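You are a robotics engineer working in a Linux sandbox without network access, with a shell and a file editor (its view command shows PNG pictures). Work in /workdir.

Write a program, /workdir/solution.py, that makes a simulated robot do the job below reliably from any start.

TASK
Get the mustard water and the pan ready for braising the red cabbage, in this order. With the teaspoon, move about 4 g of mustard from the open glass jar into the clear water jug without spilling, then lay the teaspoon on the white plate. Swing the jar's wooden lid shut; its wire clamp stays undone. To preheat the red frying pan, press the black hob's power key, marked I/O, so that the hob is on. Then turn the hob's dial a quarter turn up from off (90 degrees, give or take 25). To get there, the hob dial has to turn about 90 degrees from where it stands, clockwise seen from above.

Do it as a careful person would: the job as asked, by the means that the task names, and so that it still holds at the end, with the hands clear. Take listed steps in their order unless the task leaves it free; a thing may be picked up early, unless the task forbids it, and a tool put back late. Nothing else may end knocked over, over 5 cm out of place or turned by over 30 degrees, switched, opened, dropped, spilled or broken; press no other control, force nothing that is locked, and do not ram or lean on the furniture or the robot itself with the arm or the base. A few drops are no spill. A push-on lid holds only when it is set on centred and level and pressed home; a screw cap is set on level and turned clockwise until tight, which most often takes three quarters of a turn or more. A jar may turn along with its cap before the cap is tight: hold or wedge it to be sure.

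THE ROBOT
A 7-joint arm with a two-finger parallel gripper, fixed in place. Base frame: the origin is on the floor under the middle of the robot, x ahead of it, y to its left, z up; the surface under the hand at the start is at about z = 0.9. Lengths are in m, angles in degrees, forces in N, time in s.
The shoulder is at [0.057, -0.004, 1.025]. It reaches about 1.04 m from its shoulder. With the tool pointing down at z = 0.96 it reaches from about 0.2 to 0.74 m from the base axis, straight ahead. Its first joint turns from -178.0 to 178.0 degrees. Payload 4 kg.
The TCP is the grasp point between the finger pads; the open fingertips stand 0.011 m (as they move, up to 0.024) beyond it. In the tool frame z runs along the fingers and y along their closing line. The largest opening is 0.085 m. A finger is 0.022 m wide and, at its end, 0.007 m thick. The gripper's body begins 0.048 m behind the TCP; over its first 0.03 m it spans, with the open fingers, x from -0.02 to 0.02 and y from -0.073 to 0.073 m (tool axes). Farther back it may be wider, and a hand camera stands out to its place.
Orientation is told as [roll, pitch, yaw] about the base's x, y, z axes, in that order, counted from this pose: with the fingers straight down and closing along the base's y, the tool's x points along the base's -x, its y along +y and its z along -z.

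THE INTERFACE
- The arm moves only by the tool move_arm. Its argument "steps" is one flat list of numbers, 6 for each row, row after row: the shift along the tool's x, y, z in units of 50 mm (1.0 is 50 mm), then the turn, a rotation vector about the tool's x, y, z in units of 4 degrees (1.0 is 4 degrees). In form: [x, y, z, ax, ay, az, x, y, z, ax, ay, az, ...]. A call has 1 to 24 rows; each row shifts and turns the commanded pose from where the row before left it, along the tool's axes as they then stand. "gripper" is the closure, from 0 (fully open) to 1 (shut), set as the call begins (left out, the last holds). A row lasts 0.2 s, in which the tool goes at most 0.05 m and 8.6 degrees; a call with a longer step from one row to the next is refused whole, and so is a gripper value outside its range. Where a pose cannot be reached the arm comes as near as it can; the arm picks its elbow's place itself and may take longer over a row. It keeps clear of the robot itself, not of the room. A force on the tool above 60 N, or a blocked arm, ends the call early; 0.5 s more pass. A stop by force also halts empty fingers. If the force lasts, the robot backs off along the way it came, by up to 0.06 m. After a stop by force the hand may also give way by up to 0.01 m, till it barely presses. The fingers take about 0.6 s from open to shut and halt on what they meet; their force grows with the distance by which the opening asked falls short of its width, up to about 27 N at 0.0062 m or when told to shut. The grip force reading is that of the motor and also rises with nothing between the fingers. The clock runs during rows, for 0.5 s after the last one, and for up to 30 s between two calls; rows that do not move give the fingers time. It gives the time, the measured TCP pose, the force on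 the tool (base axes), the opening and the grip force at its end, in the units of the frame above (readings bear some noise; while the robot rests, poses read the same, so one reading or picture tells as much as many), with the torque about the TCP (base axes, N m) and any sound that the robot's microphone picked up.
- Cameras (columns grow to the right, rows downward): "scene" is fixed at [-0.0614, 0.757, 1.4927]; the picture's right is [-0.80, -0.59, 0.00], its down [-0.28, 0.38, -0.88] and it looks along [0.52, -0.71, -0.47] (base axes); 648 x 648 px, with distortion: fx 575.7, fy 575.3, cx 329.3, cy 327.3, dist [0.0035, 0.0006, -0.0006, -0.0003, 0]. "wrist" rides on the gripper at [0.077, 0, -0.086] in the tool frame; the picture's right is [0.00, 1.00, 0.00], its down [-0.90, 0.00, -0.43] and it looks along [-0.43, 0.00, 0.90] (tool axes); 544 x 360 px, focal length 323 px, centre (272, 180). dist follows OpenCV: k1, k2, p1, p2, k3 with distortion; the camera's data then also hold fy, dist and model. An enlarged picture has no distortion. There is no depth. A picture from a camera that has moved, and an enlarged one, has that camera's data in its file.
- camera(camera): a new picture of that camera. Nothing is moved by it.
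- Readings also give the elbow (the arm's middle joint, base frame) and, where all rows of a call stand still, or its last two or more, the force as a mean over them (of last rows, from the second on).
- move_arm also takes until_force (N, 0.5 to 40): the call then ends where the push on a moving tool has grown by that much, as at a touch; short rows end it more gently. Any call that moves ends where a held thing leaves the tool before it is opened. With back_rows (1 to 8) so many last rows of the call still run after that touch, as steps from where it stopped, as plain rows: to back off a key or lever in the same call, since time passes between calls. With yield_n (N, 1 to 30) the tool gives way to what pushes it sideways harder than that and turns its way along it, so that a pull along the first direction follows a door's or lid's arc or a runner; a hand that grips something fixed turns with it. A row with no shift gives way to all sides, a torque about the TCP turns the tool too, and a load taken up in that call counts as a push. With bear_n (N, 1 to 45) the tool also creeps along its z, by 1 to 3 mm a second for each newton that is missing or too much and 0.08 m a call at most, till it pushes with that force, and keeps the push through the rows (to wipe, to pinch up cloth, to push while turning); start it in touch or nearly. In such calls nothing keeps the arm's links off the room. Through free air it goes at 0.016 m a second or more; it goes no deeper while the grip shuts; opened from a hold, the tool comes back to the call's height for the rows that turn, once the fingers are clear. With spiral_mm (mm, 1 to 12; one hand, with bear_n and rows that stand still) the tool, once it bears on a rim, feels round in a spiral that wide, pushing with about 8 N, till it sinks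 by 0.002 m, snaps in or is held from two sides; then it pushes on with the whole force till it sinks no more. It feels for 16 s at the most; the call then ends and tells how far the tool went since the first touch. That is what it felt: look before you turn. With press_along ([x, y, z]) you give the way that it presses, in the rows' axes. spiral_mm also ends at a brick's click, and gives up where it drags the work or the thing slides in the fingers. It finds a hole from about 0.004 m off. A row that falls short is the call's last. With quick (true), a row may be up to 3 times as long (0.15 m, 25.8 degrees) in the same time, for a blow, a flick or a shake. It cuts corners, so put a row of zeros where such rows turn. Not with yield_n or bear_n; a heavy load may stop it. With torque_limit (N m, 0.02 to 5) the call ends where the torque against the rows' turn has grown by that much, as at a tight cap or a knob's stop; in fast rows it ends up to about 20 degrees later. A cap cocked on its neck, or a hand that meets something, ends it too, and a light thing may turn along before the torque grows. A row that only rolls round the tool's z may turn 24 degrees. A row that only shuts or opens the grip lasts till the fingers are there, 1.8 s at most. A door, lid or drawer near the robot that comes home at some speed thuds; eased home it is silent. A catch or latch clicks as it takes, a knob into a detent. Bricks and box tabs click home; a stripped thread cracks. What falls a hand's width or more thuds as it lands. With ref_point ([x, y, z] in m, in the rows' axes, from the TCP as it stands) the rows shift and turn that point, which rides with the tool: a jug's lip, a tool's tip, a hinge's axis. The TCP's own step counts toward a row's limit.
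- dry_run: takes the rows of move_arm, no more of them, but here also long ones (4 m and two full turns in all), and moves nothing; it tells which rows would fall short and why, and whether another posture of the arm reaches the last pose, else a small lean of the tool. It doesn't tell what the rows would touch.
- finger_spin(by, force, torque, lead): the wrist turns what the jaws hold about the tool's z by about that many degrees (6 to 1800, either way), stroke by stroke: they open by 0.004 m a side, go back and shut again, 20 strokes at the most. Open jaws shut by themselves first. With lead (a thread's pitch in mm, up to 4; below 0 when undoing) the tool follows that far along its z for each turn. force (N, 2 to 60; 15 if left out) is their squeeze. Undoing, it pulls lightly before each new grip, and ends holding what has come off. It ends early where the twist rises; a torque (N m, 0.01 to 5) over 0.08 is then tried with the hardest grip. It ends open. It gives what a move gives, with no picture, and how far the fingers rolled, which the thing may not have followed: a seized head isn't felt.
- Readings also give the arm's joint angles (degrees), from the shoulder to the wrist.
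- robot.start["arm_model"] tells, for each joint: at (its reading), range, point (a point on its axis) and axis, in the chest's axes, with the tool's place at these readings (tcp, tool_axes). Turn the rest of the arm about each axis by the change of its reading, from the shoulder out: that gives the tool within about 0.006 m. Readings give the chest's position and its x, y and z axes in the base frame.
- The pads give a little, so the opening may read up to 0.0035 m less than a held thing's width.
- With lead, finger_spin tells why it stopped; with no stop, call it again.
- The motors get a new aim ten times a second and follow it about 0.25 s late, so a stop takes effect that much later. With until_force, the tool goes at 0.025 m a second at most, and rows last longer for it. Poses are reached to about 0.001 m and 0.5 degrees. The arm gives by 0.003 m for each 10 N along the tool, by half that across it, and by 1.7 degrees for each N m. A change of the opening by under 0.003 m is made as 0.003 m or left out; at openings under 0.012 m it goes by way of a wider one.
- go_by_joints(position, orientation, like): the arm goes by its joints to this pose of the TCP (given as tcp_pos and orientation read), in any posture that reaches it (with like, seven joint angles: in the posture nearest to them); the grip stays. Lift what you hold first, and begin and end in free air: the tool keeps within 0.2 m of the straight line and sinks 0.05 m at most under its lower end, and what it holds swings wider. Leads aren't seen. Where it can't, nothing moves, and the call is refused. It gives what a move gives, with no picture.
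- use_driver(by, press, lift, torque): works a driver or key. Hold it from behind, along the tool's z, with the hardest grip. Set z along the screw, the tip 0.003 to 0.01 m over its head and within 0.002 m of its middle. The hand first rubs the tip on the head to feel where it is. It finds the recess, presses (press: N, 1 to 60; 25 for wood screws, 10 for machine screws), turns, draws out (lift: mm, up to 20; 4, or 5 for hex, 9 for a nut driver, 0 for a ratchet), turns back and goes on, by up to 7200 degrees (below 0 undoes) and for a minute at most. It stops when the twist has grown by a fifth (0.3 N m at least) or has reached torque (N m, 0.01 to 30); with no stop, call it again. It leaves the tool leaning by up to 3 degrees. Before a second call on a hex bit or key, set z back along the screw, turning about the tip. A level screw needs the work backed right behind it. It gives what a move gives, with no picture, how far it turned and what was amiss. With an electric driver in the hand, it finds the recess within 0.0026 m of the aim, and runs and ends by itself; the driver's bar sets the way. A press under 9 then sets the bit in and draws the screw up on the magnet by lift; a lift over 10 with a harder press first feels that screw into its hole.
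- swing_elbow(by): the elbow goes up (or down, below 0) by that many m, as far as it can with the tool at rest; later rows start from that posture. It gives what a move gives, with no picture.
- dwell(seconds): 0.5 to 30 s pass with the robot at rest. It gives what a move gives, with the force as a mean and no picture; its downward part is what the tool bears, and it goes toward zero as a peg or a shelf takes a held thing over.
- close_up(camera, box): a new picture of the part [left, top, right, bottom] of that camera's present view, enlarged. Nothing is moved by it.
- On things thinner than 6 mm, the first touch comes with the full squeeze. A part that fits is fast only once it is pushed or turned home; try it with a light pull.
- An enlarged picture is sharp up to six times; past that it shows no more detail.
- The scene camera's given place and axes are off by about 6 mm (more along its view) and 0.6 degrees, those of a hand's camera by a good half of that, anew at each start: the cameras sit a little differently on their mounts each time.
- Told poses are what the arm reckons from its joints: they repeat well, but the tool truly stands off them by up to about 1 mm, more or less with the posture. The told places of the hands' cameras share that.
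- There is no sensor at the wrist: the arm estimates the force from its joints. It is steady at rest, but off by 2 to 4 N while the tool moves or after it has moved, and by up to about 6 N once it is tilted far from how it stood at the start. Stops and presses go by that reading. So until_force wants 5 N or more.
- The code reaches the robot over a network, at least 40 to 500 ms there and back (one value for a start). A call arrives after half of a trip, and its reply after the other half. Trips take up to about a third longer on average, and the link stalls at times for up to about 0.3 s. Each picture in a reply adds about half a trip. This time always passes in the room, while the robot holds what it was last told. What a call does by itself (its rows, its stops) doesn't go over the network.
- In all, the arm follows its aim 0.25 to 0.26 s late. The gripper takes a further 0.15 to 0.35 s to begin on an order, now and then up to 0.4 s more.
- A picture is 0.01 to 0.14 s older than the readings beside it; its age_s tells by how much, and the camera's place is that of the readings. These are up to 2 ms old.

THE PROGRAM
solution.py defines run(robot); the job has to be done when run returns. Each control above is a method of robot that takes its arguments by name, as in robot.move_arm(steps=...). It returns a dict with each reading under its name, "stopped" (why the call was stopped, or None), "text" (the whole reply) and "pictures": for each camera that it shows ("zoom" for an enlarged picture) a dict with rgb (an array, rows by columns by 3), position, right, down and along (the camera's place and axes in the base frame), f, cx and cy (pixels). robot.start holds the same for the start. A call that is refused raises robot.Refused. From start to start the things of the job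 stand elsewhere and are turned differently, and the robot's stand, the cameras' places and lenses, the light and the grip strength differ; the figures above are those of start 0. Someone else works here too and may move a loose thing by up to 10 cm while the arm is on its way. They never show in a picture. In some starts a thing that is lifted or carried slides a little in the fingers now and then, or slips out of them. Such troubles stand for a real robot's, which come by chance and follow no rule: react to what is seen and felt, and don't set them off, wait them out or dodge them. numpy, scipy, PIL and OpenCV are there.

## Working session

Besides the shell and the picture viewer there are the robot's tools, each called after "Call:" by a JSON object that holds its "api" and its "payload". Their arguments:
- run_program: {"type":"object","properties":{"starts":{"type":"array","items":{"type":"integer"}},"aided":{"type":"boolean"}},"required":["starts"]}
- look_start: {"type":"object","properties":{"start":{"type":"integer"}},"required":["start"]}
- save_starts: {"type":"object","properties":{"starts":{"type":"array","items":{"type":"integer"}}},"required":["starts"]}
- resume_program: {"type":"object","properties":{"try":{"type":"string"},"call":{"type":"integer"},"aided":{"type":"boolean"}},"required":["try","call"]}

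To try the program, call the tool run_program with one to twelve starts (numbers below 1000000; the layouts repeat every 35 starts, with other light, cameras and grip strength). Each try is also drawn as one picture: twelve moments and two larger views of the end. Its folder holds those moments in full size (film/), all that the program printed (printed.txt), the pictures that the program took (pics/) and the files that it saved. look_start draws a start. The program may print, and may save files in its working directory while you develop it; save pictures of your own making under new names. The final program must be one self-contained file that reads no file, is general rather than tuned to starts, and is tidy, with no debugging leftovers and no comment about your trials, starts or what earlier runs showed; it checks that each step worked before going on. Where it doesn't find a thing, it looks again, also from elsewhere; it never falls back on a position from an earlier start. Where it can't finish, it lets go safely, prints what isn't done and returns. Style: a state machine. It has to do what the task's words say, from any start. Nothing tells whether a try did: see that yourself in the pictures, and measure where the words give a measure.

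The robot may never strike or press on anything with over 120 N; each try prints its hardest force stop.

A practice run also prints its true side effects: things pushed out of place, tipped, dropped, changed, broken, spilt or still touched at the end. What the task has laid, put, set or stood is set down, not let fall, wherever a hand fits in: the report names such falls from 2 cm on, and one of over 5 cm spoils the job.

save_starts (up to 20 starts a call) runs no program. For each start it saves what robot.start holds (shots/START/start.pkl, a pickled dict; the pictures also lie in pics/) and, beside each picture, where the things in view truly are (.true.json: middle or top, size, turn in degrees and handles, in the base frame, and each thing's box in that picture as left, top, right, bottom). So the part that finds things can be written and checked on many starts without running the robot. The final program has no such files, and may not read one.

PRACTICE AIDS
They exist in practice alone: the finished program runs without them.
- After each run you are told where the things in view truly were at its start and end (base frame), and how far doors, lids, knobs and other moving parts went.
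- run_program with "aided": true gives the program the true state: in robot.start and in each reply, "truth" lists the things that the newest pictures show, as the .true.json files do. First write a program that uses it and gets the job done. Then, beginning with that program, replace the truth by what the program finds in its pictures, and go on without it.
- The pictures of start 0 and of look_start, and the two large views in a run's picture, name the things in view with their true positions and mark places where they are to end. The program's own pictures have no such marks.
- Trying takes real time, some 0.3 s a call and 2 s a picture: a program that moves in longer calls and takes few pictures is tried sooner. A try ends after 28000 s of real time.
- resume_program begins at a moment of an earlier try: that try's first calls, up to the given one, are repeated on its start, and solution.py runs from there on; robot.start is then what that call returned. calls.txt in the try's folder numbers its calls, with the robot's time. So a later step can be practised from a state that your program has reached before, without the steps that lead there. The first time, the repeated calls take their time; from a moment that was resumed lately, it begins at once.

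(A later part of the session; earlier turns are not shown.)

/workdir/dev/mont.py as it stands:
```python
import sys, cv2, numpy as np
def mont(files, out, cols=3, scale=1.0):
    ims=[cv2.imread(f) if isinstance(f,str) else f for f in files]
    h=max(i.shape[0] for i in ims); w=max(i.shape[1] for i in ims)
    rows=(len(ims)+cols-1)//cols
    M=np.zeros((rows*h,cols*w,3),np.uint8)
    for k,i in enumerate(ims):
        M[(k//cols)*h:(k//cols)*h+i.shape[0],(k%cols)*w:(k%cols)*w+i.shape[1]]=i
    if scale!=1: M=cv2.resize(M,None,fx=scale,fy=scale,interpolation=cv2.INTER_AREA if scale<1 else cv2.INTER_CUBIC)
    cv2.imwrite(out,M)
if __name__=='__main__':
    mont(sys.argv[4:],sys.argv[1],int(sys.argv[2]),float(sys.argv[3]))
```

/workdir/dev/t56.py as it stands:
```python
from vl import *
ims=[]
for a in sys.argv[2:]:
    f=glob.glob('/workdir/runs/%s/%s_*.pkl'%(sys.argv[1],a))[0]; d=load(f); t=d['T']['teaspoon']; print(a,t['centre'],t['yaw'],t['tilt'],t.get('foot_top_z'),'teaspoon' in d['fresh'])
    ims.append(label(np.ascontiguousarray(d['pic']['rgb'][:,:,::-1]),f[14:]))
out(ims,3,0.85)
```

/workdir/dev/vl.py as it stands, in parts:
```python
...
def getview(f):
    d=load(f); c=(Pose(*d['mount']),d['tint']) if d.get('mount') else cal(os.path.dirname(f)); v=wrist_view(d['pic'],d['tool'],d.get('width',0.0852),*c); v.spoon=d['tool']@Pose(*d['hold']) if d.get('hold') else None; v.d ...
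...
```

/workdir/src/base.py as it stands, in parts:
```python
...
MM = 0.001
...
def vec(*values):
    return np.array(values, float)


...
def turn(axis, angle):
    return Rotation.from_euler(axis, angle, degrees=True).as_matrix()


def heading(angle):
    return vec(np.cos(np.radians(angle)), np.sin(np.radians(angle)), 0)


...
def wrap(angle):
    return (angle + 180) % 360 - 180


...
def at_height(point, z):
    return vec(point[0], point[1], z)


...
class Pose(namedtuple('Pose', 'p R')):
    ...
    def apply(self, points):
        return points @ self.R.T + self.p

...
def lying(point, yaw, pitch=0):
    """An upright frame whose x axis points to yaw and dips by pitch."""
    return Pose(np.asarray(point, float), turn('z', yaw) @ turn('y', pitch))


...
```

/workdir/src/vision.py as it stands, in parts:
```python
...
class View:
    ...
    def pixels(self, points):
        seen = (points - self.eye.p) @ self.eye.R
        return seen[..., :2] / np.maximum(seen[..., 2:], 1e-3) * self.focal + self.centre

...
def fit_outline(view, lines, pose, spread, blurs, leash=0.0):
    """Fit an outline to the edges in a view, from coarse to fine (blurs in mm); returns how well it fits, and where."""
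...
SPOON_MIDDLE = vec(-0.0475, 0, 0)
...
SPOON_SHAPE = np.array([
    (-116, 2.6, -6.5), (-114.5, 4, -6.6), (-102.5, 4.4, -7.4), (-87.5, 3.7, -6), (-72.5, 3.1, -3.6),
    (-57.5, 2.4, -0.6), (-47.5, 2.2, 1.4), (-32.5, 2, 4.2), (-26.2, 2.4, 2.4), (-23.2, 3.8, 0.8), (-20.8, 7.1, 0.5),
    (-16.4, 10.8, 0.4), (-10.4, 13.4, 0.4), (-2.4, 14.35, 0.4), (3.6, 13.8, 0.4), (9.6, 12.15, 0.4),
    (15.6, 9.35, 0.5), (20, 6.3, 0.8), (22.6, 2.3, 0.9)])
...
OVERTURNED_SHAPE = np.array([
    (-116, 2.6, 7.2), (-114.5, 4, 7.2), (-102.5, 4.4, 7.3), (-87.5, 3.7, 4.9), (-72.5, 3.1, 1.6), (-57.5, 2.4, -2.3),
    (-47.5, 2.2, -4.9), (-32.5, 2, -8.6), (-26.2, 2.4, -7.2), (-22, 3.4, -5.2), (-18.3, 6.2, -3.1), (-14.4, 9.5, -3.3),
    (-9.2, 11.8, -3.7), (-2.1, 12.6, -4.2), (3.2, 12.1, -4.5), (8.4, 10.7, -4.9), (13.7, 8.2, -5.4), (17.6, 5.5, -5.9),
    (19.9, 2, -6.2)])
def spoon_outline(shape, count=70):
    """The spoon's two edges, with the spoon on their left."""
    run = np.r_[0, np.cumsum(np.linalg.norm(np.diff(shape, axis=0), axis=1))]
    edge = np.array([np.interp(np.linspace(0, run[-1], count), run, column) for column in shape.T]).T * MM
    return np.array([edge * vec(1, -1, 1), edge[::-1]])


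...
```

View /workdir/view/a.png

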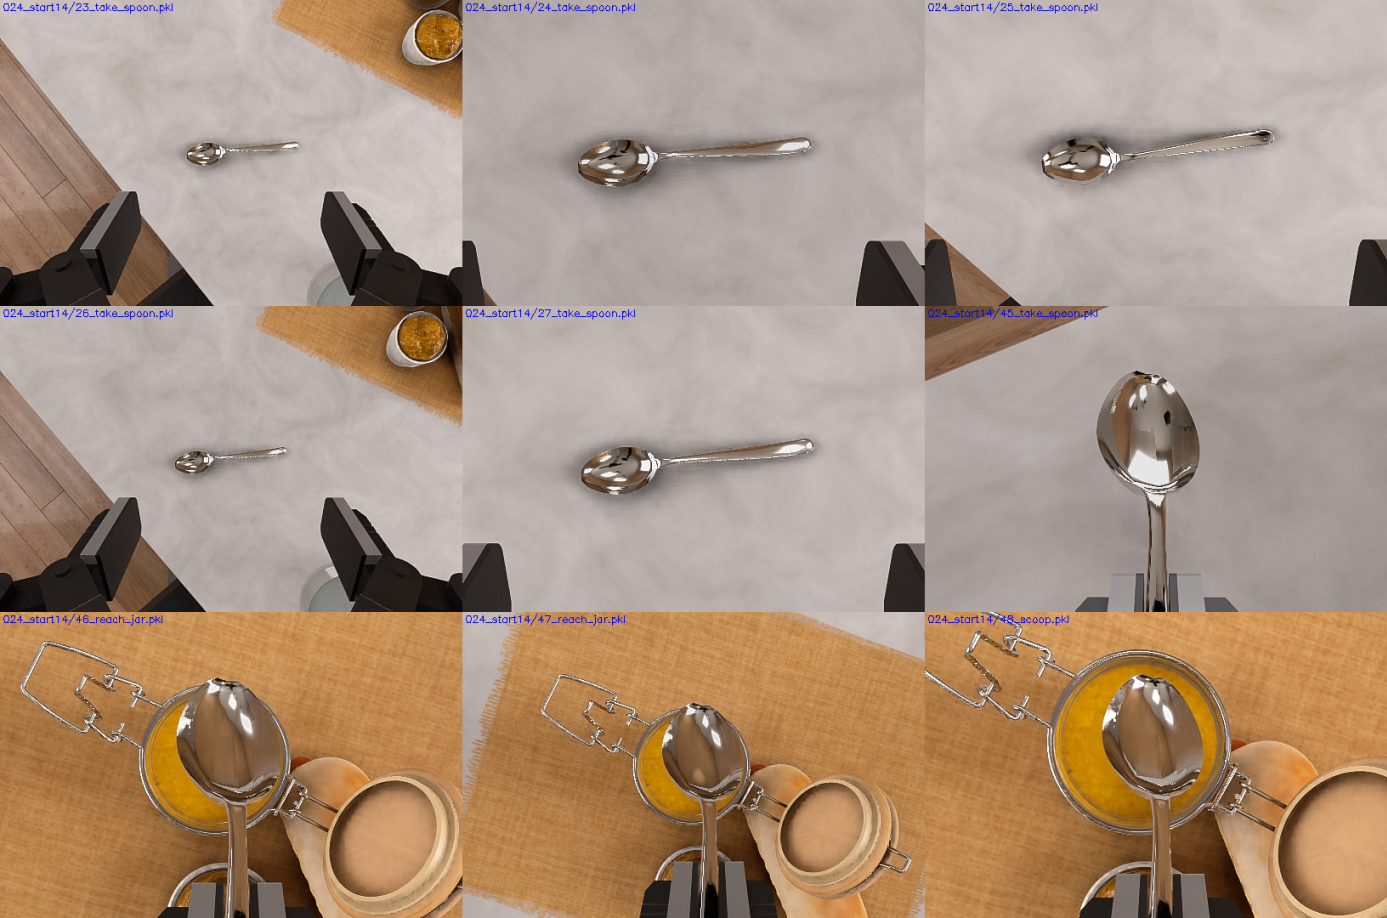

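```bash
cd /workdir/dev && python t56.py 024_start19 31 32 33 34 35 36 37 38 39; cd ..; awk '/pic 32_take/,/pic 39_/' runs/024_start19/log.txt | cut -c1-200; echo ------; awk '/pic 43_take/,/pic 51_/' runs/024_start14/log.txt | cut -c1-200
```

```text
31 [0.353, 0.421, 0.907] 133.0 18 [0.896, 0.919] True
32 [0.353, 0.421, 0.907] 133.0 18 [0.896, 0.919] True
33 [0.353, 0.421, 0.907] 133.0 18 [0.896, 0.919] True
34 [0.353, 0.422, 0.947] 134.0 16 [0.936, 0.958] True
35 [0.624, 0.319, 1.129] 51.0 37 [1.081, 1.178] True
36 [0.624, 0.318, 1.129] 51.0 37 [1.081, 1.178] True
37 [0.611, 0.327, 1.082] 88.0 117 [1.039, 1.125] True
38 [0.612, 0.327, 1.133] 88.0 117 [1.09, 1.175] True
39 [0.611, 0.328, 1.133] 87.0 117 [1.092, 1.174] True
  pic 32_take_spoon 0.18
  either up 0.54 over 0.32 side 0.39 along 0.22 tilt 18
    move t 232.8 [0.2793, 0.3158, 1.1603] q [66, -23, 6, 122, 11, 31, -11] w 0.0848 F [-1.2, 2.3, -1.9]  
    go_b t 239.7 [0.3735, 0.3992, 1.1595] q [20, 32, -2, 69, -54, 100, 110] w 0.0848 F [1.4, 2.2, -1.9]  
    move t 241.9 [0.3725, 0.401, 0.9627] q [20, 44, -3, 86, -53, 82, 133] w 0.0848 F [1.2, 3.1, -2.5]  
  pic 33_take_spoon 0.18
  either up 0.36 over 0.40 side 0.01 along 0.57 tilt 18
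  fit_spoon 0.40 [0.322  0.4578 0.9096] 130.9 err [0.3 3.2] -2.1  (0.3s)
    move t 243.9 [0.3733, 0.3979, 0.9299] q [20, 47, -2, 88, -54, 79, 137] w 0.0253 F [2.6, 1.6, -0.2]  
    move t 246.0 [0.3737, 0.3993, 0.9216] q [20, 48, -2, 88, -54, 79, 138] w 0.0253 F [0.8, 3.5, 0.1] stopped in row 7: the force on the tool changed by as much as was asked; the commanded pose now li
    move t 247.1 [0.3736, 0.3995, 0.9237] q [20, 48, -2, 88, -54, 79, 138] w 0.0253 F [1.3, 3.2, -2.0]  
    move t 249.2 [0.3736, 0.3995, 0.9236] q [20, 48, -2, 88, -54, 79, 138] w 0.0067 F [1.1, 3.2, -2.3]  
    move t 250.6 [0.3731, 0.3994, 0.9634] q [19, 44, -3, 87, -54, 81, 134] w 0.0067 F [1.9, 2.6, -1.9]  
  pic 34_take_spoon 0.08
  fit_held_spoon 0.33 [0.316  0.4608 0.9455] 133.4 err [-4.8  5.5  9.1] -0.6 hold [26.2 -2.8 81.6] pitch 3.2 corner -68.2 (0.5s)
STATE reach_jar t 250.6
    move t 253.5 [0.3729, 0.3993, 1.1725] q [19, 31, -4, 69, -54, 99, 108] w 0.0067 F [0.3, 2.5, -1.7]  
    move t 257.4 [0.6125, 0.3075, 1.1599] q [37, 27, 23, 56, -21, 74, 35] w 0.0067 F [0.4, 1.8, -2.1]  
  pic 35_reach_jar 0.08
  fit_held_spoon 0.44 [0.6498 0.3512 1.1007] 52.1 err [ 1.   1.5 -1.7] 1.1 hold [26.6 -2.5 78.1] pitch 36.6 corner -65.4 (0.5s)
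  pic 36_reach_jar 0.16
  fit_jar 0.35 [0.6496 0.3512 1.013 ] -75.5 err [-0.4  0.2] 0.0  (0.0s)
STATE scoop t 257.4
    move t 260.0 [0.6108, 0.3096, 1.1087] q [40, 27, 23, 66, -18, 65, 36] w 0.0048 F [-0.8, 1.4, -1.5]  
  pic 37_scoop 0.08
  fit_held_spoon 0.17 [0.6518 0.3479 1.0586] 48.3 err [41.5 40.2 20.1] 140.3 hold [30.1  2.6 68.9] pitch 32.0 corner -60.2 (0.5s)
TROUBLE scoop Trouble('the teaspoon does not show in the fingers')
STATE recover t 260.0
    move t 262.7 [0.6113, 0.3099, 1.1477] q [39, 27, 23, 58, -18, 72, 34] w 0.0048 F [0.9, 2.7, -2.4]  
    dwel t 265.4 [0.6113, 0.3099, 1.1478] q [39, 27, 23, 58, -18, 72, 34] w 0.0051 F [0.6, 2.8, -2.4]  
STATE reach_jar t 265.4
    move t 266.5 [0.6115, 0.3103, 1.1705] q [38, 27, 23, 53, -18, 76, 33] w 0.0051 F [1.1, 1.4, -2.5]  
    move t 267.8 [0.6113, 0.3095, 1.1588] q [38, 27, 23, 56, -18, 74, 34] w 0.0051 F [0.6, 2.1, -0.6]  
  pic 38_reach_jar 0.08
  fit_held_spoon 0.15 [0.644  0.3487 1.1047] 52.4 err [32.6 41.  15.2] 144.4 hold [24.8 -4.5 70. ] pitch 36.4 corner -57.9 (0.5s)
TROUBLE reach_jar Trouble('the teaspoon does not show in the fingers')
STATE recover t 267.8
STATE reach_jar t 267.8
    move t 269.6 [0.6115, 0.3095, 1.17] q [38, 27, 22, 53, -18, 76, 34] w 0.0051 F [-0.5, 1.7, -1.8]  
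    move t 270.9 [0.6106, 0.31, 1.159] q [39, 27, 22, 57, -17, 73, 34] w 0.0051 F [0.7, 2.8, -2.2]  
  pic 39_reach_jar 0.08
------
  pic 43_take_spoon 0.18
  either up 0.34 over 0.25 side 0.41 along 0.19 tilt 18
    move t 230.7 [0.3672, 0.3124, 0.9623] q [13, 47, -7, 80, -38, 95, 139] w 0.0852 F [1.4, 1.5, 0.0]  
    move t 231.5 [0.3672, 0.3123, 0.9626] q [13, 47, -7, 80, -38, 94, 139] w 0.0852 F [1.9, 1.4, 0.1]  
  pic 44_take_spoon 0.18
  either up 0.36 over 0.37 side 0.00 along 0.58 tilt 18
  fit_spoon 0.37 [0.3013 0.3581 0.9096] 146.3 err [-0.8  3.7] -1.7  (0.3s)
    move t 234.0 [0.3659, 0.3154, 0.9303] q [13, 50, -7, 82, -38, 91, 141] w 0.0255 F [1.2, 0.9, -0.6]  
    move t 236.0 [0.3661, 0.3151, 0.9214] q [13, 51, -7, 82, -38, 90, 141] w 0.0255 F [0.6, 0.5, -0.3] stopped in row 7: the force on the tool changed by as much as was asked; the commanded pose now l
    move t 237.0 [0.3658, 0.3154, 0.9237] q [13, 51, -7, 82, -38, 90, 141] w 0.0255 F [1.8, 0.8, -0.9]  
    move t 239.0 [0.3658, 0.3153, 0.9236] q [13, 51, -7, 82, -38, 90, 141] w 0.0069 F [1.8, 0.7, -0.9]  
    move t 240.4 [0.3663, 0.315, 0.9632] q [12, 47, -8, 80, -38, 93, 138] w 0.0069 F [1.7, -0.9, -1.5]  
  pic 45_take_spoon 0.08
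  fit_held_spoon 0.38 [0.2991 0.3572 0.9475] 148.7 err [-3.3  2.4 11.9] -0.3 hold [26.1 -2.  76.5] pitch 1.6 corner -63.9 (0.5s)
STATE reach_jar t 240.4
    move t 243.7 [0.3661, 0.315, 1.1697] q [6, 29, -14, 73, -46, 104, 136] w 0.0069 F [2.3, 0.4, -1.6]  
    move t 248.5 [0.6078, 0.3153, 1.1575] q [34, 27, 10, 54, -7, 74, 16] w 0.0069 F [1.5, 0.2, -1.4]  
  pic 46_reach_jar 0.08
  fit_held_spoon 0.46 [0.6493 0.3482 1.1027] 41.0 err [ 1.2 -1.   2.6] -0.0 hold [26.7 -1.6 71.3] pitch 36.6 corner -59.8 (0.5s)
  pic 47_reach_jar 0.16
  fit_jar 0.35 [0.6497 0.3489 1.013 ] -75.5 err [-0.3 -2.1] 0.0  (0.0s)
STATE scoop t 248.5
    move t 251.1 [0.6093, 0.3172, 1.1043] q [37, 28, 12, 62, -6, 66, 17] w 0.0069 F [-0.2, -1.5, -1.9]  
  pic 48_scoop 0.08
  fit_held_spoon 0.51 [0.6504 0.3489 1.0448] 41.2 err [ 1.2 -0.6 -0.7] 1.2 hold [25.5 -2.3 74.7] pitch 39.8 corner -62.0 (0.5s)
  pic 49_scoop 0.16
  fit_jar 0.68 [0.6504 0.3493 1.013 ] -75.5 err [ 0.4 -1.7] 0.0  (0.1s)
    move t 253.0 [0.6066, 0.3176, 1.1053] q [38, 26, 12, 66, -4, 62, 17] w 0.0069 F [1.8, -0.2, -0.2]  
    move t 256.0 [0.6151, 0.3236, 1.0534] q [38, 31, 12, 66, -4, 61, 17] w 0.0069 F [0.3, -0.5, 0.0]  
    dwel t 259.1 [0.6152, 0.3235, 1.0531] q [38, 31, 12, 66, -4, 61, 17] w 0.0069 F [0.2, -0.6, 0.0]  
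    move t 263.0 [0.5884, 0.3015, 1.0584] q [1, 19, -31, 119, -11, -18, 29] w 0.0063 F [1.2, -0.4, -2.7]  
    dwel t 264.6 [0.5886, 0.3014, 1.0581] q [1, 19, -31, 119, -11, -18, 29] w 0.0063 F [0.4, -0.7, -2.4]  
  pic 50_scoop 0.08
  fit_held_spoon 0.50 [0.6519 0.3504 1.0435] 41.0 err [4.2 2.3 9.5] 1.0 hold [25.  -2.5 77.4] pitch 1.1 corner -64.0 (0.5s)
  mustard_in_bowl 2.730054521905089
STATE scoop t 264.6
    move t 267.7 [0.6048, 0.3179, 1.1071] q [42, 25, 16, 69, -3, 59, 19] w 0.0027 F [0.1, -0.1, -0.8]  
TROUBLE scoop Trouble('the teaspoon is not in the fingers')
STATE recover t 267.7
    move t 269.7 [0.6048, 0.3178, 1.107] q [42, 25, 16, 69, -3, 59, 19] w 0.0201 F [0.0, -0.1, -0.5]  
    move t 271.9 [0.6048, 0.3179, 1.107] q [42, 25, 16, 69, -3, 59, 19] w 0.0849 F [0.0, -0.1, -0.5]  
STATE take_spoon t 271.9
    move t 273.6 [0.586, 0.3025, 1.1291] q [40, 22, 18, 69, -9, 64, 6] w 0.0849 F [0.7, -0.8, -1.5]  
  pic 51_take_spoon 
```

View /workdir/view/a.png

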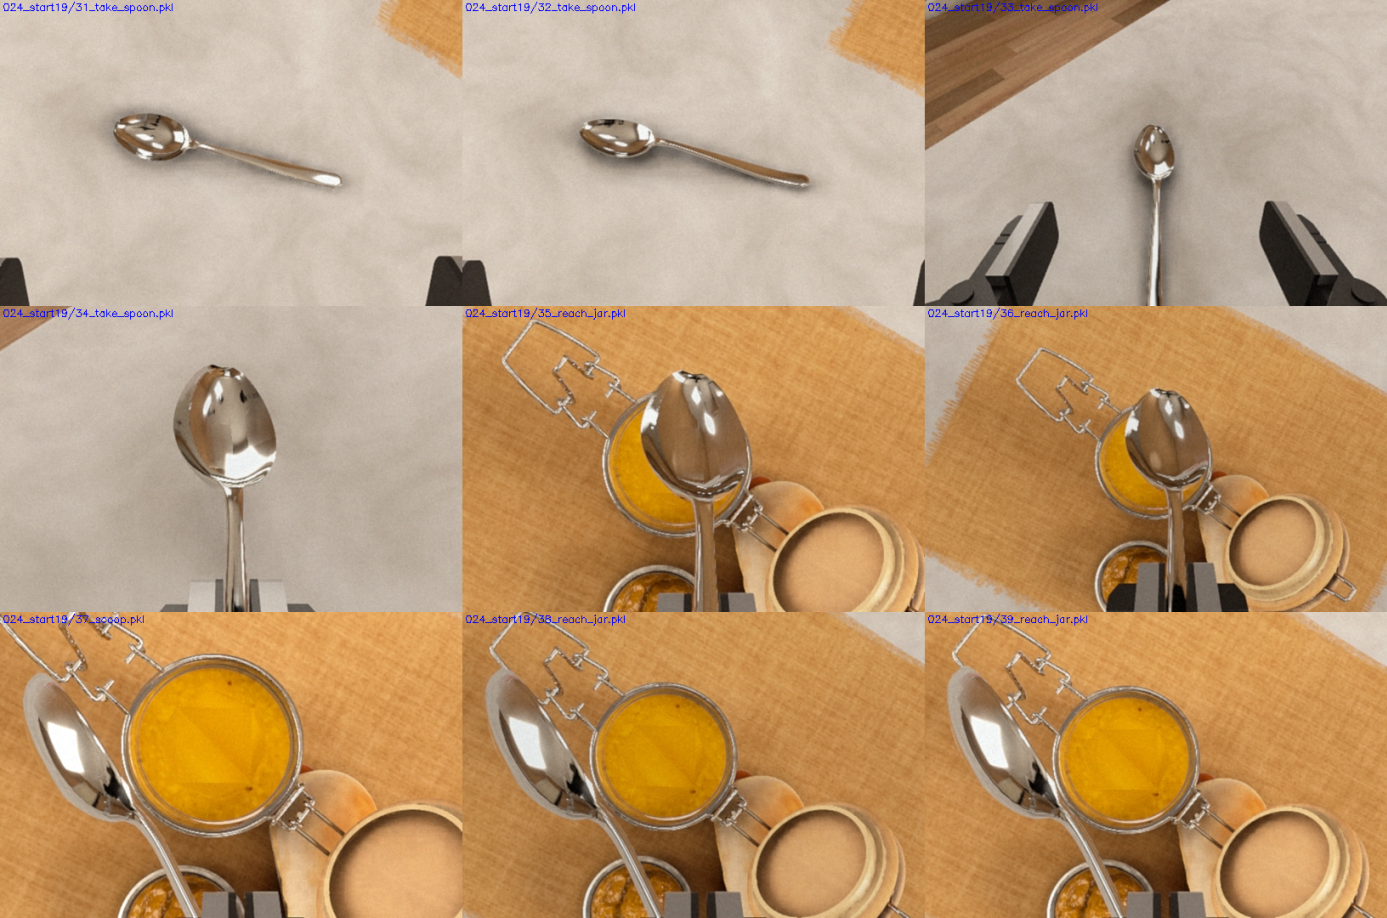

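```bash
cd /workdir/dev && cat vl.py | head -60; cat t55.py | head -40; nproc
```

```text
import glob, pickle, time, sys, os
sys.path.insert(0,'/workdir/dev')
from mont import mont
exec(open('/workdir/src/base.py').read()+open('/workdir/src/vision.py').read(), globals())
np.set_printoptions(precision=2, suppress=True, linewidth=200)
def load(f):
    d=pickle.load(open(f,'rb')); d['T']={t['name']:t for t in d['truth']} if d.get('truth') else {}; d['tool']=Pose(d['p'],d['R']); return d
RUNS=sorted(glob.glob('/workdir/runs/009*')+glob.glob('/workdir/runs/01*'))
def files(run,name): return sorted(glob.glob('%s/[0-9][0-9]_%s.pkl'%(run,name)))
CAL={}
def cal(run):
    if run not in CAL:
        fs=files(run,'look') or files(run,'look_around')[:6] or sorted(glob.glob(run+'/look?.pkl'))
        P=[load(f)['pic']['rgb'] for f in fs]; CAL[run]=calibrate(P), counter_tint(P)
    return CAL[run]
def getview(f):
    d=load(f); c=(Pose(*d['mount']),d['tint']) if d.get('mount') else cal(os.path.dirname(f)); v=wrist_view(d['pic'],d['tool'],d.get('width',0.0852),*c); v.spoon=d['tool']@Pose(*d['hold']) if d.get('hold') else None; v.d=d; v.T=d['T']; v.name=f[14:-4]; return v
RUNS8=sorted(glob.glob('/workdir/runs/008*'))
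def show(img,lo=0,hi=1.4):
    img=np.nan_to_num(img,nan=lo); im=np.clip((img-lo)/(hi-lo)*255,0,255).astype(np.uint8)
    return np.ascontiguousarray(im[:,:,::-1]) if im.ndim==3 else cv2.cvtColor(im,8)
def dots(im,uv,c=(0,0,255),r=0):
    for u in np.reshape(uv,(-1,2)):
        if np.isfinite(u).all(): cv2.circle(im,(int(round(u[0])),int(round(u[1]))),r,c,-1)
    return im
def label(im,t): cv2.putText(im,t,(3,12),0,0.4,(255,0,0)); return im
def rect(v,img,c,half,res):
    g=np.arange(-half,half,res); P=np.stack(np.broadcast_arrays(c[0]-g[:,None],c[1]-g[None,:],c[2]),-1)
    return v.read(img,v.pixels(P))
def out(ims,cols,scale=1.0): mont(ims,'/workdir/view/a.png',cols,scale)
def looks(r): return [getview(f) for f in files(r,'look') or files(r,'look_around')[:6] or sorted(glob.glob(r+'/look?.pkl'))]
def tjug(T): t=T['water jug']; return vec(*t['centre'])-0.0148*heading(t['yaw'])
def tspoon(T,sign=1): t=T['teaspoon']; return lying(vec(*t['centre']), t['yaw'], sign*t['tilt']) @ Pose(vec(0.0475, 0, 0.0026), np.eye(3))
LAST={}
_peak=Plan.peak
def peak(self,scores,yaw=0):
    r=_peak(self,scores,yaw); far=np.hypot(*(self.points[...,:2]-r[1].p[:2]).transpose(2,0,1))>0.05
    LAST.setdefault('all',[]).append((r[0],r[1])); LAST['all'].append(_peak(self,np.where(far,scores,-9))); return r
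Plan.peak=peak
def second(p,far=0.05):
    a=[s for s,q in LAST.pop('all') if apart(p,q.p)>far]; return max(a) if a else -9

def tspoon_signed(T):
    t=T['teaspoon']; S=np.array([-69.5,-55,-40,-25,-10,0,15,20,30,36,44,50,56,62,66,69.5]); H=np.array([1.5,0,1.5,4,7,8.6,11.3,11,4.5,2,.4,0,.6,2.5,5,9.5])
    lo=np.c_[S-47.5,0*S,H-9.6]*MM; hi=SPOON_SHAPE*vec(1,0,1)*MM
    return min((tspoon(T,k) for k in (1,-1)),key=lambda P:abs(P.apply(lo)[:,2].min()-t['foot_top_z'][0])+abs(P.apply(hi)[:,2].max()-t['foot_top_z'][1]))

def G(*names): return [f for n in names for f in sorted(glob.glob('/workdir/runs/*/[0-9][0-9]_%s.pkl'%n)+glob.glob('/workdir/runs/008*/%s.pkl'%n))]
def tpanel(T): k=vec(*T['hob power key']['centre']); d=vec(*T['hob dial']['pivot']); return lying(at_height((k+d)/2,0.952),angle_of(d-k))
def tjar(T): return lying(at_height(T['clip-top mustard jar']['centre'],JAR_RIM),angle_of(T['wooden jar lid']['axis'])-90)

WORKTOP = Area(vec(0.47, 0.05), vec(0.33, 0.72))
from vl import *
ims=[]
def variant(k,up):
    S=OVERTURNED_SHAPE.copy(); S[10:,:2]*=k; S[10:,2]+=up; return S
V=[(1,0),(0.94,1),(0.9,2),(0.86,3)]
for f in sorted(glob.glob('/workdir/runs/02[23]*/[0-9][0-9]_[tf]*.pkl')):
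    v=getview(f)
    if v.focal<330 or v.spoon is not None or v.T['teaspoon']['tilt']<90: continue
    t=v.T['teaspoon']; c=vec(*t['centre']); sp=lying(at_height(c+0.0475*heading(t['yaw']),0.9096),t['yaw'])
    r=[fit_outline(v, spoon_outline(variant(*k)), sp, (3, 3, 0, 0, 0, 2.5), (2, 0.8, 0.3)) for k in V]
    print(f[14:-4],' | '.join('%.2f %s %.1f'%(s,(sp.inverse().apply(P.p)[:2]*1000).round(1),wrap(P.yaw-sp.yaw)) for s,P in r))
    a,b=v.pixels(sp.apply(np.array([(-0.125,0,0),(0.03,0,0)]))); d=b-a; L=np.linalg.norm(d); d/=L; k=680/L
    M=np.array([[d[0],d[1],0],[-d[1],d[0],0]])*k; M[:,2]=vec(0,80)-M[:,:2]@a
    im=cv2.warpAffine(np.ascontiguousarray(v.d['pic']['rgb'][:,:,::-1]),M,(680,160),flags=cv2.INTER_CUBIC)
    dots(im,v.pixels(r[0][1].apply(spoon_outline(OVERTURNED_SHAPE))).reshape(-1,2)@M[:,:2].T+M[:,2],(0,200,0),1)
    ims.append(label(im,'%s %.2f'%(f[14:-4],r[0][0])))
out([ims[i] for i in (0,1,5,8)],2,1.0)
2
```

```bash
cd /workdir/dev && cat > t57.py <<'EOF'
from vl import *
def rolled(a):
    c=vec(0,0,-8.5*MM); R=turn('x',a); return (spoon_outline(SPOON_SHAPE)-c)@R.T+c
O=[rolled(0),rolled(18),rolled(-18),spoon_outline(OVERTURNED_SHAPE)]
seen=set()
for f in sorted(glob.glob('/workdir/runs/02[1-4]*/[0-9][0-9]_[tf]*.pkl')):
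    v=getview(f)
    if v.focal<330 or v.spoon is not None or 'teaspoon' not in v.d['fresh']: continue
    t=v.T['teaspoon']; c=vec(*t['centre'])
    if c[2]>0.915: continue
    sp=lying(at_height(c+0.0475*heading(t['yaw']),0.9096),t['yaw'])
    if t['tilt']>90 and 'flip' in f or t['tilt']>90: 
        pass
    d=sp.p-v.eye.p; dist=np.linalg.norm(d); d/=dist
    px=v.pixels(sp.apply(SPOON_MIDDLE))
    if not (100<px[0]<450 and 50<px[1]<310): continue
    r=[fit_outline(v, o, sp, (3, 3, 0, 0, 0, 2.5), (2, 0.8, 0.3)) for o in O]
    print('%-34s'%f[14:-4],'%3d'%t['tilt'],'side %5.2f along %5.2f'%(d@sp.R[:,1],d@sp.R[:,0]),' '.join('%.2f'%s for s,P in r),'| %+.2f'%(max(r[1][0],r[2][0])-r[0][0]), ' '.join('%.1f'%wrap(P.yaw-sp.yaw) for s,P in r))
EOF
python t57.py
```

```text
021_start0/11_take_spoon             0 side -0.00 along  0.14 0.45 0.38 0.35 0.39 | -0.07 0.5 3.7 -0.9 1.7
021_start0/14_take_spoon             0 side -0.00 along  0.15 0.36 0.31 0.35 0.33 | -0.01 0.7 2.5 -0.3 1.3
021_start0/15_take_spoon             0 side -0.01 along  0.58 0.47 0.30 0.32 0.34 | -0.15 -0.3 -1.5 1.7 0.1
021_start1/11_take_spoon             0 side -0.00 along  0.13 0.50 0.43 0.33 0.40 | -0.06 -0.2 1.5 -0.9 0.1
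021_start1/14_take_spoon             5 side -0.01 along  0.13 0.41 0.32 0.39 0.35 | -0.02 0.4 1.2 -1.4 -1.1
021_start1/17_take_spoon             5 side  0.00 along  0.14 0.46 0.38 0.34 0.34 | -0.07 -1.0 -0.2 -3.2 -1.6
021_start1/18_take_spoon             5 side -0.01 along  0.56 0.50 0.37 0.36 0.38 | -0.14 -0.5 -1.2 3.2 -1.1
021_start1/21_take_spoon             0 side -0.00 along  0.10 0.49 0.33 0.35 0.35 | -0.14 -0.2 2.1 -2.3 0.5
021_start1/24_take_spoon             0 side  0.00 along  0.14 0.47 0.36 0.36 0.32 | -0.11 -0.3 2.7 -2.1 -1.3
021_start1/25_take_spoon             0 side -0.00 along  0.57 0.52 0.31 0.30 0.43 | -0.21 0.0 0.2 -0.2 -0.3
021_start2/11_take_spoon             0 side -0.00 along  0.15 0.43 0.34 0.38 0.39 | -0.05 -0.2 4.8 -0.3 1.4
021_start2/14_take_spoon             0 side -0.00 along  0.14 0.41 0.36 0.36 0.37 | -0.05 -0.5 1.8 -0.4 1.0
021_start2/15_take_spoon             0 side -0.01 along  0.57 0.49 0.29 0.35 0.31 | -0.14 -0.4 -0.2 1.6 -1.2
021_start4/11_take_spoon             0 side -0.00 along  0.13 0.47 0.31 0.35 0.34 | -0.12 -0.3 0.6 -1.3 0.8
021_start4/14_take_spoon             0 side -0.00 along  0.14 0.46 0.38 0.37 0.27 | -0.07 -0.4 0.6 -1.6 2.6
021_start4/15_take_spoon             0 side -0.01 along  0.58 0.44 0.31 0.33 0.30 | -0.12 -0.3 -0.4 1.5 -1.1
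021_start5/11_take_spoon             0 side -0.00 along  0.12 0.46 0.39 0.37 0.39 | -0.08 0.7 3.8 -0.8 1.6
021_start5/14_take_spoon             0 side  0.01 along  0.14 0.43 0.32 0.39 0.43 | -0.04 0.0 2.7 -0.2 1.2
021_start5/15_take_spoon             0 side  0.02 along  0.58 0.46 0.34 0.35 0.36 | -0.11 -0.3 -3.4 1.9 0.4
021_start6/11_take_spoon             0 side -0.00 along  0.12 0.46 0.30 0.33 0.36 | -0.14 -0.2 3.7 -0.6 1.0
021_start6/14_take_spoon             0 side -0.00 along  0.13 0.44 0.33 0.38 0.39 | -0.06 1.1 2.5 0.0 1.5
021_start6/15_take_spoon             0 side  0.02 along  0.57 0.48 0.27 0.35 0.32 | -0.13 0.8 0.4 0.1 0.5
022_start10/12_take_spoon            0 side  0.00 along  0.12 0.47 0.28 0.32 0.31 | -0.15 -0.8 0.3 2.6 0.2
022_start10/15_take_spoon            0 side -0.00 along  0.14 0.47 0.35 0.38 0.25 | -0.09 0.1 1.1 -1.4 4.2
022_start10/16_take_spoon            0 side -0.01 along  0.57 0.47 0.31 0.27 0.31 | -0.16 0.2 0.6 0.6 -2.2
022_start10/20_take_spoon          176 side -0.01 along  0.14 0.30 0.40 0.30 0.42 | +0.09 2.2 2.8 1.0 -0.8
022_start10/23_take_spoon          176 side -0.00 along  0.16 0.46 0.44 0.47 0.53 | +0.01 -2.6 2.2 -3.5 -1.0
022_start10/24_take_spoon          176 side -0.03 along  0.58 0.33 0.29 0.38 0.49 | +0.05 -0.7 1.0 -3.0 -0.6
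022_start10/26_take_spoon          176 side  0.01 along  0.14 0.45 0.42 0.45 0.50 | +0.00 -2.8 1.7 -2.8 -1.1
022_start10/27_take_spoon          176 side -0.03 along  0.58 0.30 0.26 0.29 0.46 | -0.00 0.7 -0.8 -2.2 -0.7
022_start13/12_take_spoon            0 side -0.00 along  0.14 0.49 0.35 0.39 0.34 | -0.10 0.1 1.3 -1.7 -1.1
022_start13/13_take_spoon            0 side  0.00 along  0.57 0.51 0.39 0.32 0.37 | -0.12 0.6 3.5 0.4 0.1
022_start7/12_take_spoon             0 side -0.01 along  0.15 0.51 0.34 0.39 0.43 | -0.13 -0.0 0.3 -0.2 -1.1
022_start7/16_turn_spoon             0 side -0.01 along  0.13 0.49 0.34 0.42 0.42 | -0.07 0.1 4.7 -1.5 -0.7
022_start7/19_take_spoon             0 side -0.01 along  0.16 0.43 0.30 0.35 0.36 | -0.08 0.6 2.0 -0.3 1.0
022_start9/12_take_spoon             0 side  0.00 along  0.14 0.44 0.35 0.35 0.35 | -0.09 0.2 3.5 -0.9 -0.7
022_start9/15_take_spoon             0 side  0.00 along  0.14 0.42 0.33 0.38 0.37 | -0.04 -0.3 1.6 -0.6 1.4
022_start9/16_take_spoon             0 side  0.00 along  0.57 0.38 0.27 0.29 0.30 | -0.10 -0.9 -1.4 -0.1 0.1
023_start14/11_take_spoon            0 side -0.01 along  0.14 0.50 0.35 0.42 0.42 | -0.09 0.5 1.4 -1.2 -0.4
023_start14/14_take_spoon            0 side -0.01 along  0.14 0.45 0.33 0.30 0.32 | -0.11 0.1 2.3 -1.5 0.9
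023_start14/15_take_spoon            0 side  0.42 along  0.12 0.47 0.39 0.37 0.30 | -0.08 0.4 2.8 3.6 6.4
023_start14/16_take_spoon            0 side  0.00 along  0.59 0.53 0.33 0.31 0.37 | -0.20 0.8 1.0 0.2 0.4
023_start14/20_take_spoon          176 side -0.01 along  0.14 0.32 0.37 0.28 0.39 | +0.05 1.9 2.6 0.4 0.4
023_start14/21_take_spoon          176 side  0.46 along -0.07 0.41 0.38 0.28 0.43 | -0.03 -8.1 -7.8 -10.8 -1.4
023_start14/22_take_spoon          176 side -0.00 along  0.59 0.30 0.33 0.27 0.44 | +0.03 0.8 0.3 0.7 -0.2
023_start7/11_take_spoon             0 side -0.01 along  0.14 0.49 0.32 0.37 0.40 | -0.11 0.0 -0.1 -0.3 -1.1
023_start7/14_take_spoon             0 side -0.00 along  0.14 0.51 0.33 0.39 0.38 | -0.13 0.0 0.9 -1.8 0.6
023_start7/15_take_spoon             0 side  0.43 along  0.12 0.58 0.44 0.40 0.33 | -0.14 0.5 2.6 3.9 6.0
023_start7/19_take_spoon           176 side  0.00 along  0.03 0.33 0.37 0.35 0.37 | +0.04 -0.7 2.9 -2.9 -0.6
023_start7/20_take_spoon           176 side  0.42 along  0.03 0.35 0.47 0.30 0.45 | +0.12 -7.0 -6.3 -10.1 -1.0
023_start7/21_flip_spoon           176 side -0.02 along  0.67 0.35 0.31 0.40 0.52 | +0.05 1.2 2.3 -1.6 0.5
023_start7/23_take_spoon             0 side  0.00 along  0.09 0.51 0.36 0.39 0.38 | -0.12 -0.1 2.8 -2.0 0.5
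023_start7/24_take_spoon             0 side  0.43 along  0.06 0.50 0.41 0.41 0.32 | -0.09 0.3 2.6 3.5 6.0
024_start11/11_take_spoon            0 side  0.02 along  0.14 0.49 0.36 0.41 0.45 | -0.08 0.8 4.4 -0.1 1.7
024_start11/12_take_spoon            0 side -0.48 along  0.22 0.51 0.32 0.40 0.29 | -0.11 0.6 0.1 -1.3 -2.4
024_start11/13_take_spoon            0 side  0.01 along  0.58 0.43 0.25 0.30 0.29 | -0.13 1.1 0.0 0.5 0.6
024_start11/17_take_spoon          176 side  0.01 along  0.15 0.42 0.46 0.47 0.47 | +0.05 -1.0 2.9 -2.8 -0.7
024_start11/18_take_spoon          176 side -0.49 along  0.13 0.35 0.28 0.41 0.45 | +0.06 8.4 11.3 8.5 1.7
024_start11/19_flip_spoon          176 side  0.01 along  0.68 0.32 0.29 0.34 0.44 | +0.01 -2.8 0.4 -2.4 0.1
024_start11/21_take_spoon            0 side  0.01 along  0.09 0.45 0.36 0.39 0.41 | -0.06 0.5 1.8 -0.5 1.1
024_start11/22_take_spoon            0 side -0.49 along  0.15 0.52 0.38 0.40 0.28 | -0.12 0.4 -0.1 -1.8 -7.5
024_start11/23_take_spoon            0 side  0.02 along  0.58 0.40 0.27 0.30 0.28 | -0.10 0.7 -0.2 -0.1 0.3
024_start13/11_take_spoon            0 side  0.00 along  0.14 0.49 0.34 0.38 0.30 | -0.11 0.2 1.3 -1.6 -1.0
024_start13/12_take_spoon            0 side -0.48 along  0.20 0.53 0.37 0.43 0.30 | -0.10 0.5 -5.1 -2.6 -6.8
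024_start13/13_take_spoon            0 side  0.01 along  0.62 0.51 0.38 0.37 0.39 | -0.12 0.8 3.9 -2.4 0.2
024_start13/16_take_spoon          176 side  0.05 along  0.05 0.30 0.32 0.36 0.33 | +0.06 -1.3 -1.7 -3.9 -1.2
024_start13/17_take_spoon          176 side -0.49 along  0.10 0.28 0.27 0.28 0.39 | -0.01 8.3 10.4 6.7 1.4
024_start13/18_flip_spoon          176 side -0.00 along  0.67 0.32 0.37 0.34 0.48 | +0.05 0.5 2.8 -2.3 0.6
024_start13/20_take_spoon            5 side  0.05 along  0.08 0.45 0.45 0.38 0.26 | -0.01 -0.1 0.9 -1.4 3.3
024_start13/23_take_spoon            5 side  0.00 along  0.14 0.46 0.41 0.40 0.39 | -0.05 -0.3 0.6 -2.5 -0.7
024_start13/24_take_spoon            5 side -0.46 along  0.25 0.55 0.38 0.42 0.34 | -0.13 0.1 0.1 -2.0 -6.8
024_start13/25_take_spoon            5 side  0.00 along  0.62 0.50 0.40 0.27 0.37 | -0.09 0.1 3.0 -0.1 0.8
024_start14/11_take_spoon            0 side -0.01 along  0.15 0.53 0.36 0.44 0.42 | -0.09 0.5 1.5 -1.2 -0.4
024_start14/14_take_spoon            0 side -0.01 along  0.14 0.45 0.32 0.29 0.31 | -0.13 -0.9 2.4 -2.5 -0.4
024_start14/15_take_spoon            0 side  0.42 along  0.13 0.49 0.42 0.37 0.31 | -0.07 -0.5 2.0 -0.7 6.0
024_start14/16_take_spoon            0 side -0.01 along  0.59 0.54 0.30 0.31 0.38 | -0.23 -0.0 0.1 -0.9 -0.5
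024_start14/20_take_spoon          176 side -0.01 along  0.14 0.33 0.35 0.35 0.40 | +0.02 2.6 3.2 -2.6 1.1
024_start14/21_take_spoon          176 side  0.46 along -0.07 0.42 0.39 0.31 0.45 | -0.03 -7.5 -6.8 -13.0 -0.9
024_start14/22_flip_spoon          176 side  0.00 along  0.68 0.38 0.34 0.33 0.54 | -0.04 2.0 3.0 -2.4 0.9
024_start14/24_take_spoon           18 side -0.01 along  0.09 0.42 0.49 0.34 0.42 | +0.07 -1.1 0.3 -1.5 -2.1
024_start14/25_take_spoon           18 side  0.41 along  0.19 0.27 0.37 0.28 0.24 | +0.10 1.8 -0.5 3.0 4.8
024_start14/27_take_spoon           18 side -0.01 along  0.14 0.45 0.49 0.38 0.36 | +0.04 -0.9 0.3 -1.5 -2.1
024_start14/28_take_spoon           18 side  0.41 along  0.20 0.28 0.28 0.28 0.22 | +0.01 1.9 2.3 3.1 1.0
024_start14/30_take_spoon           18 side -0.01 along  0.14 0.44 0.49 0.38 0.42 | +0.04 -0.8 0.5 -1.4 -2.0
024_start14/31_take_spoon           18 side  0.41 along  0.20 0.28 0.37 0.29 0.30 | +0.10 2.1 -0.4 3.1 3.5
024_start14/33_take_spoon           18 side -0.01 along  0.14 0.44 0.50 0.38 0.36 | +0.06 -0.7 0.4 -1.3 -2.0
024_start14/34_take_spoon           18 side  0.41 along  0.20 0.27 0.37 0.28 0.29 | +0.10 2.0 -0.4 2.9 3.5
024_start14/36_take_spoon           18 side -0.01 along  0.14 0.45 0.49 0.38 0.43 | +0.04 -0.7 0.5 -1.4 -2.0
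024_start14/37_take_spoon           18 side  0.41 along  0.20 0.27 0.36 0.28 0.28 | +0.09 2.1 -0.4 3.0 3.6
024_start14/39_take_spoon           18 side -0.01 along  0.14 0.43 0.49 0.37 0.31 | +0.06 -0.8 0.5 -1.4 -3.7
024_start14/40_take_spoon           18 side  0.41 along  0.20 0.27 0.36 0.27 0.25 | +0.09 1.8 -0.4 3.2 5.1
024_start14/42_take_spoon           18 side -0.01 along  0.14 0.44 0.50 0.36 0.33 | +0.07 -0.8 0.4 -1.3 -3.8
024_start14/43_take_spoon           18 side  0.41 along  0.20 0.34 0.38 0.27 0.25 | +0.04 -2.9 -0.5 3.0 5.2
024_start14/44_take_spoon           18 side -0.01 along  0.59 0.36 0.53 0.34 0.37 | +0.17 -0.4 0.2 -5.5 -1.7
024_start19/11_take_spoon            0 side -0.01 along  0.14 0.45 0.34 0.36 0.23 | -0.09 -0.5 0.6 -2.1 3.2
024_start19/14_take_spoon            0 side  0.00 along  0.14 0.48 0.31 0.37 0.32 | -0.11 0.3 1.2 -1.6 -0.7
024_start19/15_take_spoon            0 side -0.39 along  0.24 0.48 0.30 0.39 0.36 | -0.09 0.8 -1.2 -0.9 -5.8
024_start19/16_take_spoon            0 side -0.00 along  0.57 0.52 0.32 0.32 0.40 | -0.20 0.7 0.6 0.3 0.1
024_start19/20_take_spoon          176 side -0.00 along  0.14 0.39 0.41 0.34 0.38 | +0.02 1.8 2.9 0.7 0.4
024_start19/23_take_spoon          176 side -0.00 along  0.14 0.31 0.34 0.34 0.37 | +0.03 3.2 2.9 -2.4 -0.7
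024_start19/24_take_spoon          176 side -0.39 along  0.24 0.35 0.30 0.43 0.40 | +0.08 6.7 9.8 6.4 1.2
024_start19/25_flip_spoon          176 side -0.01 along  0.68 0.37 0.35 0.31 0.50 | -0.02 0.6 3.5 -2.5 -0.2
024_start19/27_take_spoon            5 side -0.01 along  0.09 0.42 0.38 0.35 0.33 | -0.04 -0.6 0.2 -3.2 -1.5
024_start19/28_take_spoon            5 side -0.39 along  0.22 0.53 0.35 0.41 0.34 | -0.12 -0.1 -1.2 -2.1 -6.0
024_start19/29_take_spoon            5 side -0.02 along  0.57 0.51 0.36 0.36 0.38 | -0.15 -0.2 0.2 3.4 0.8
024_start19/31_take_spoon           18 side -0.01 along  0.12 0.44 0.54 0.37 0.40 | +0.10 -0.9 0.2 -1.8 -2.3
024_start19/32_take_spoon           18 side -0.39 along  0.21 0.54 0.52 0.40 0.32 | -0.02 -2.0 -0.2 -3.7 -11.8
024_start19/33_take_spoon           18 side -0.01 along  0.56 0.36 0.52 0.28 0.40 | +0.16 -0.7 0.0 -0.5 -2.1
```

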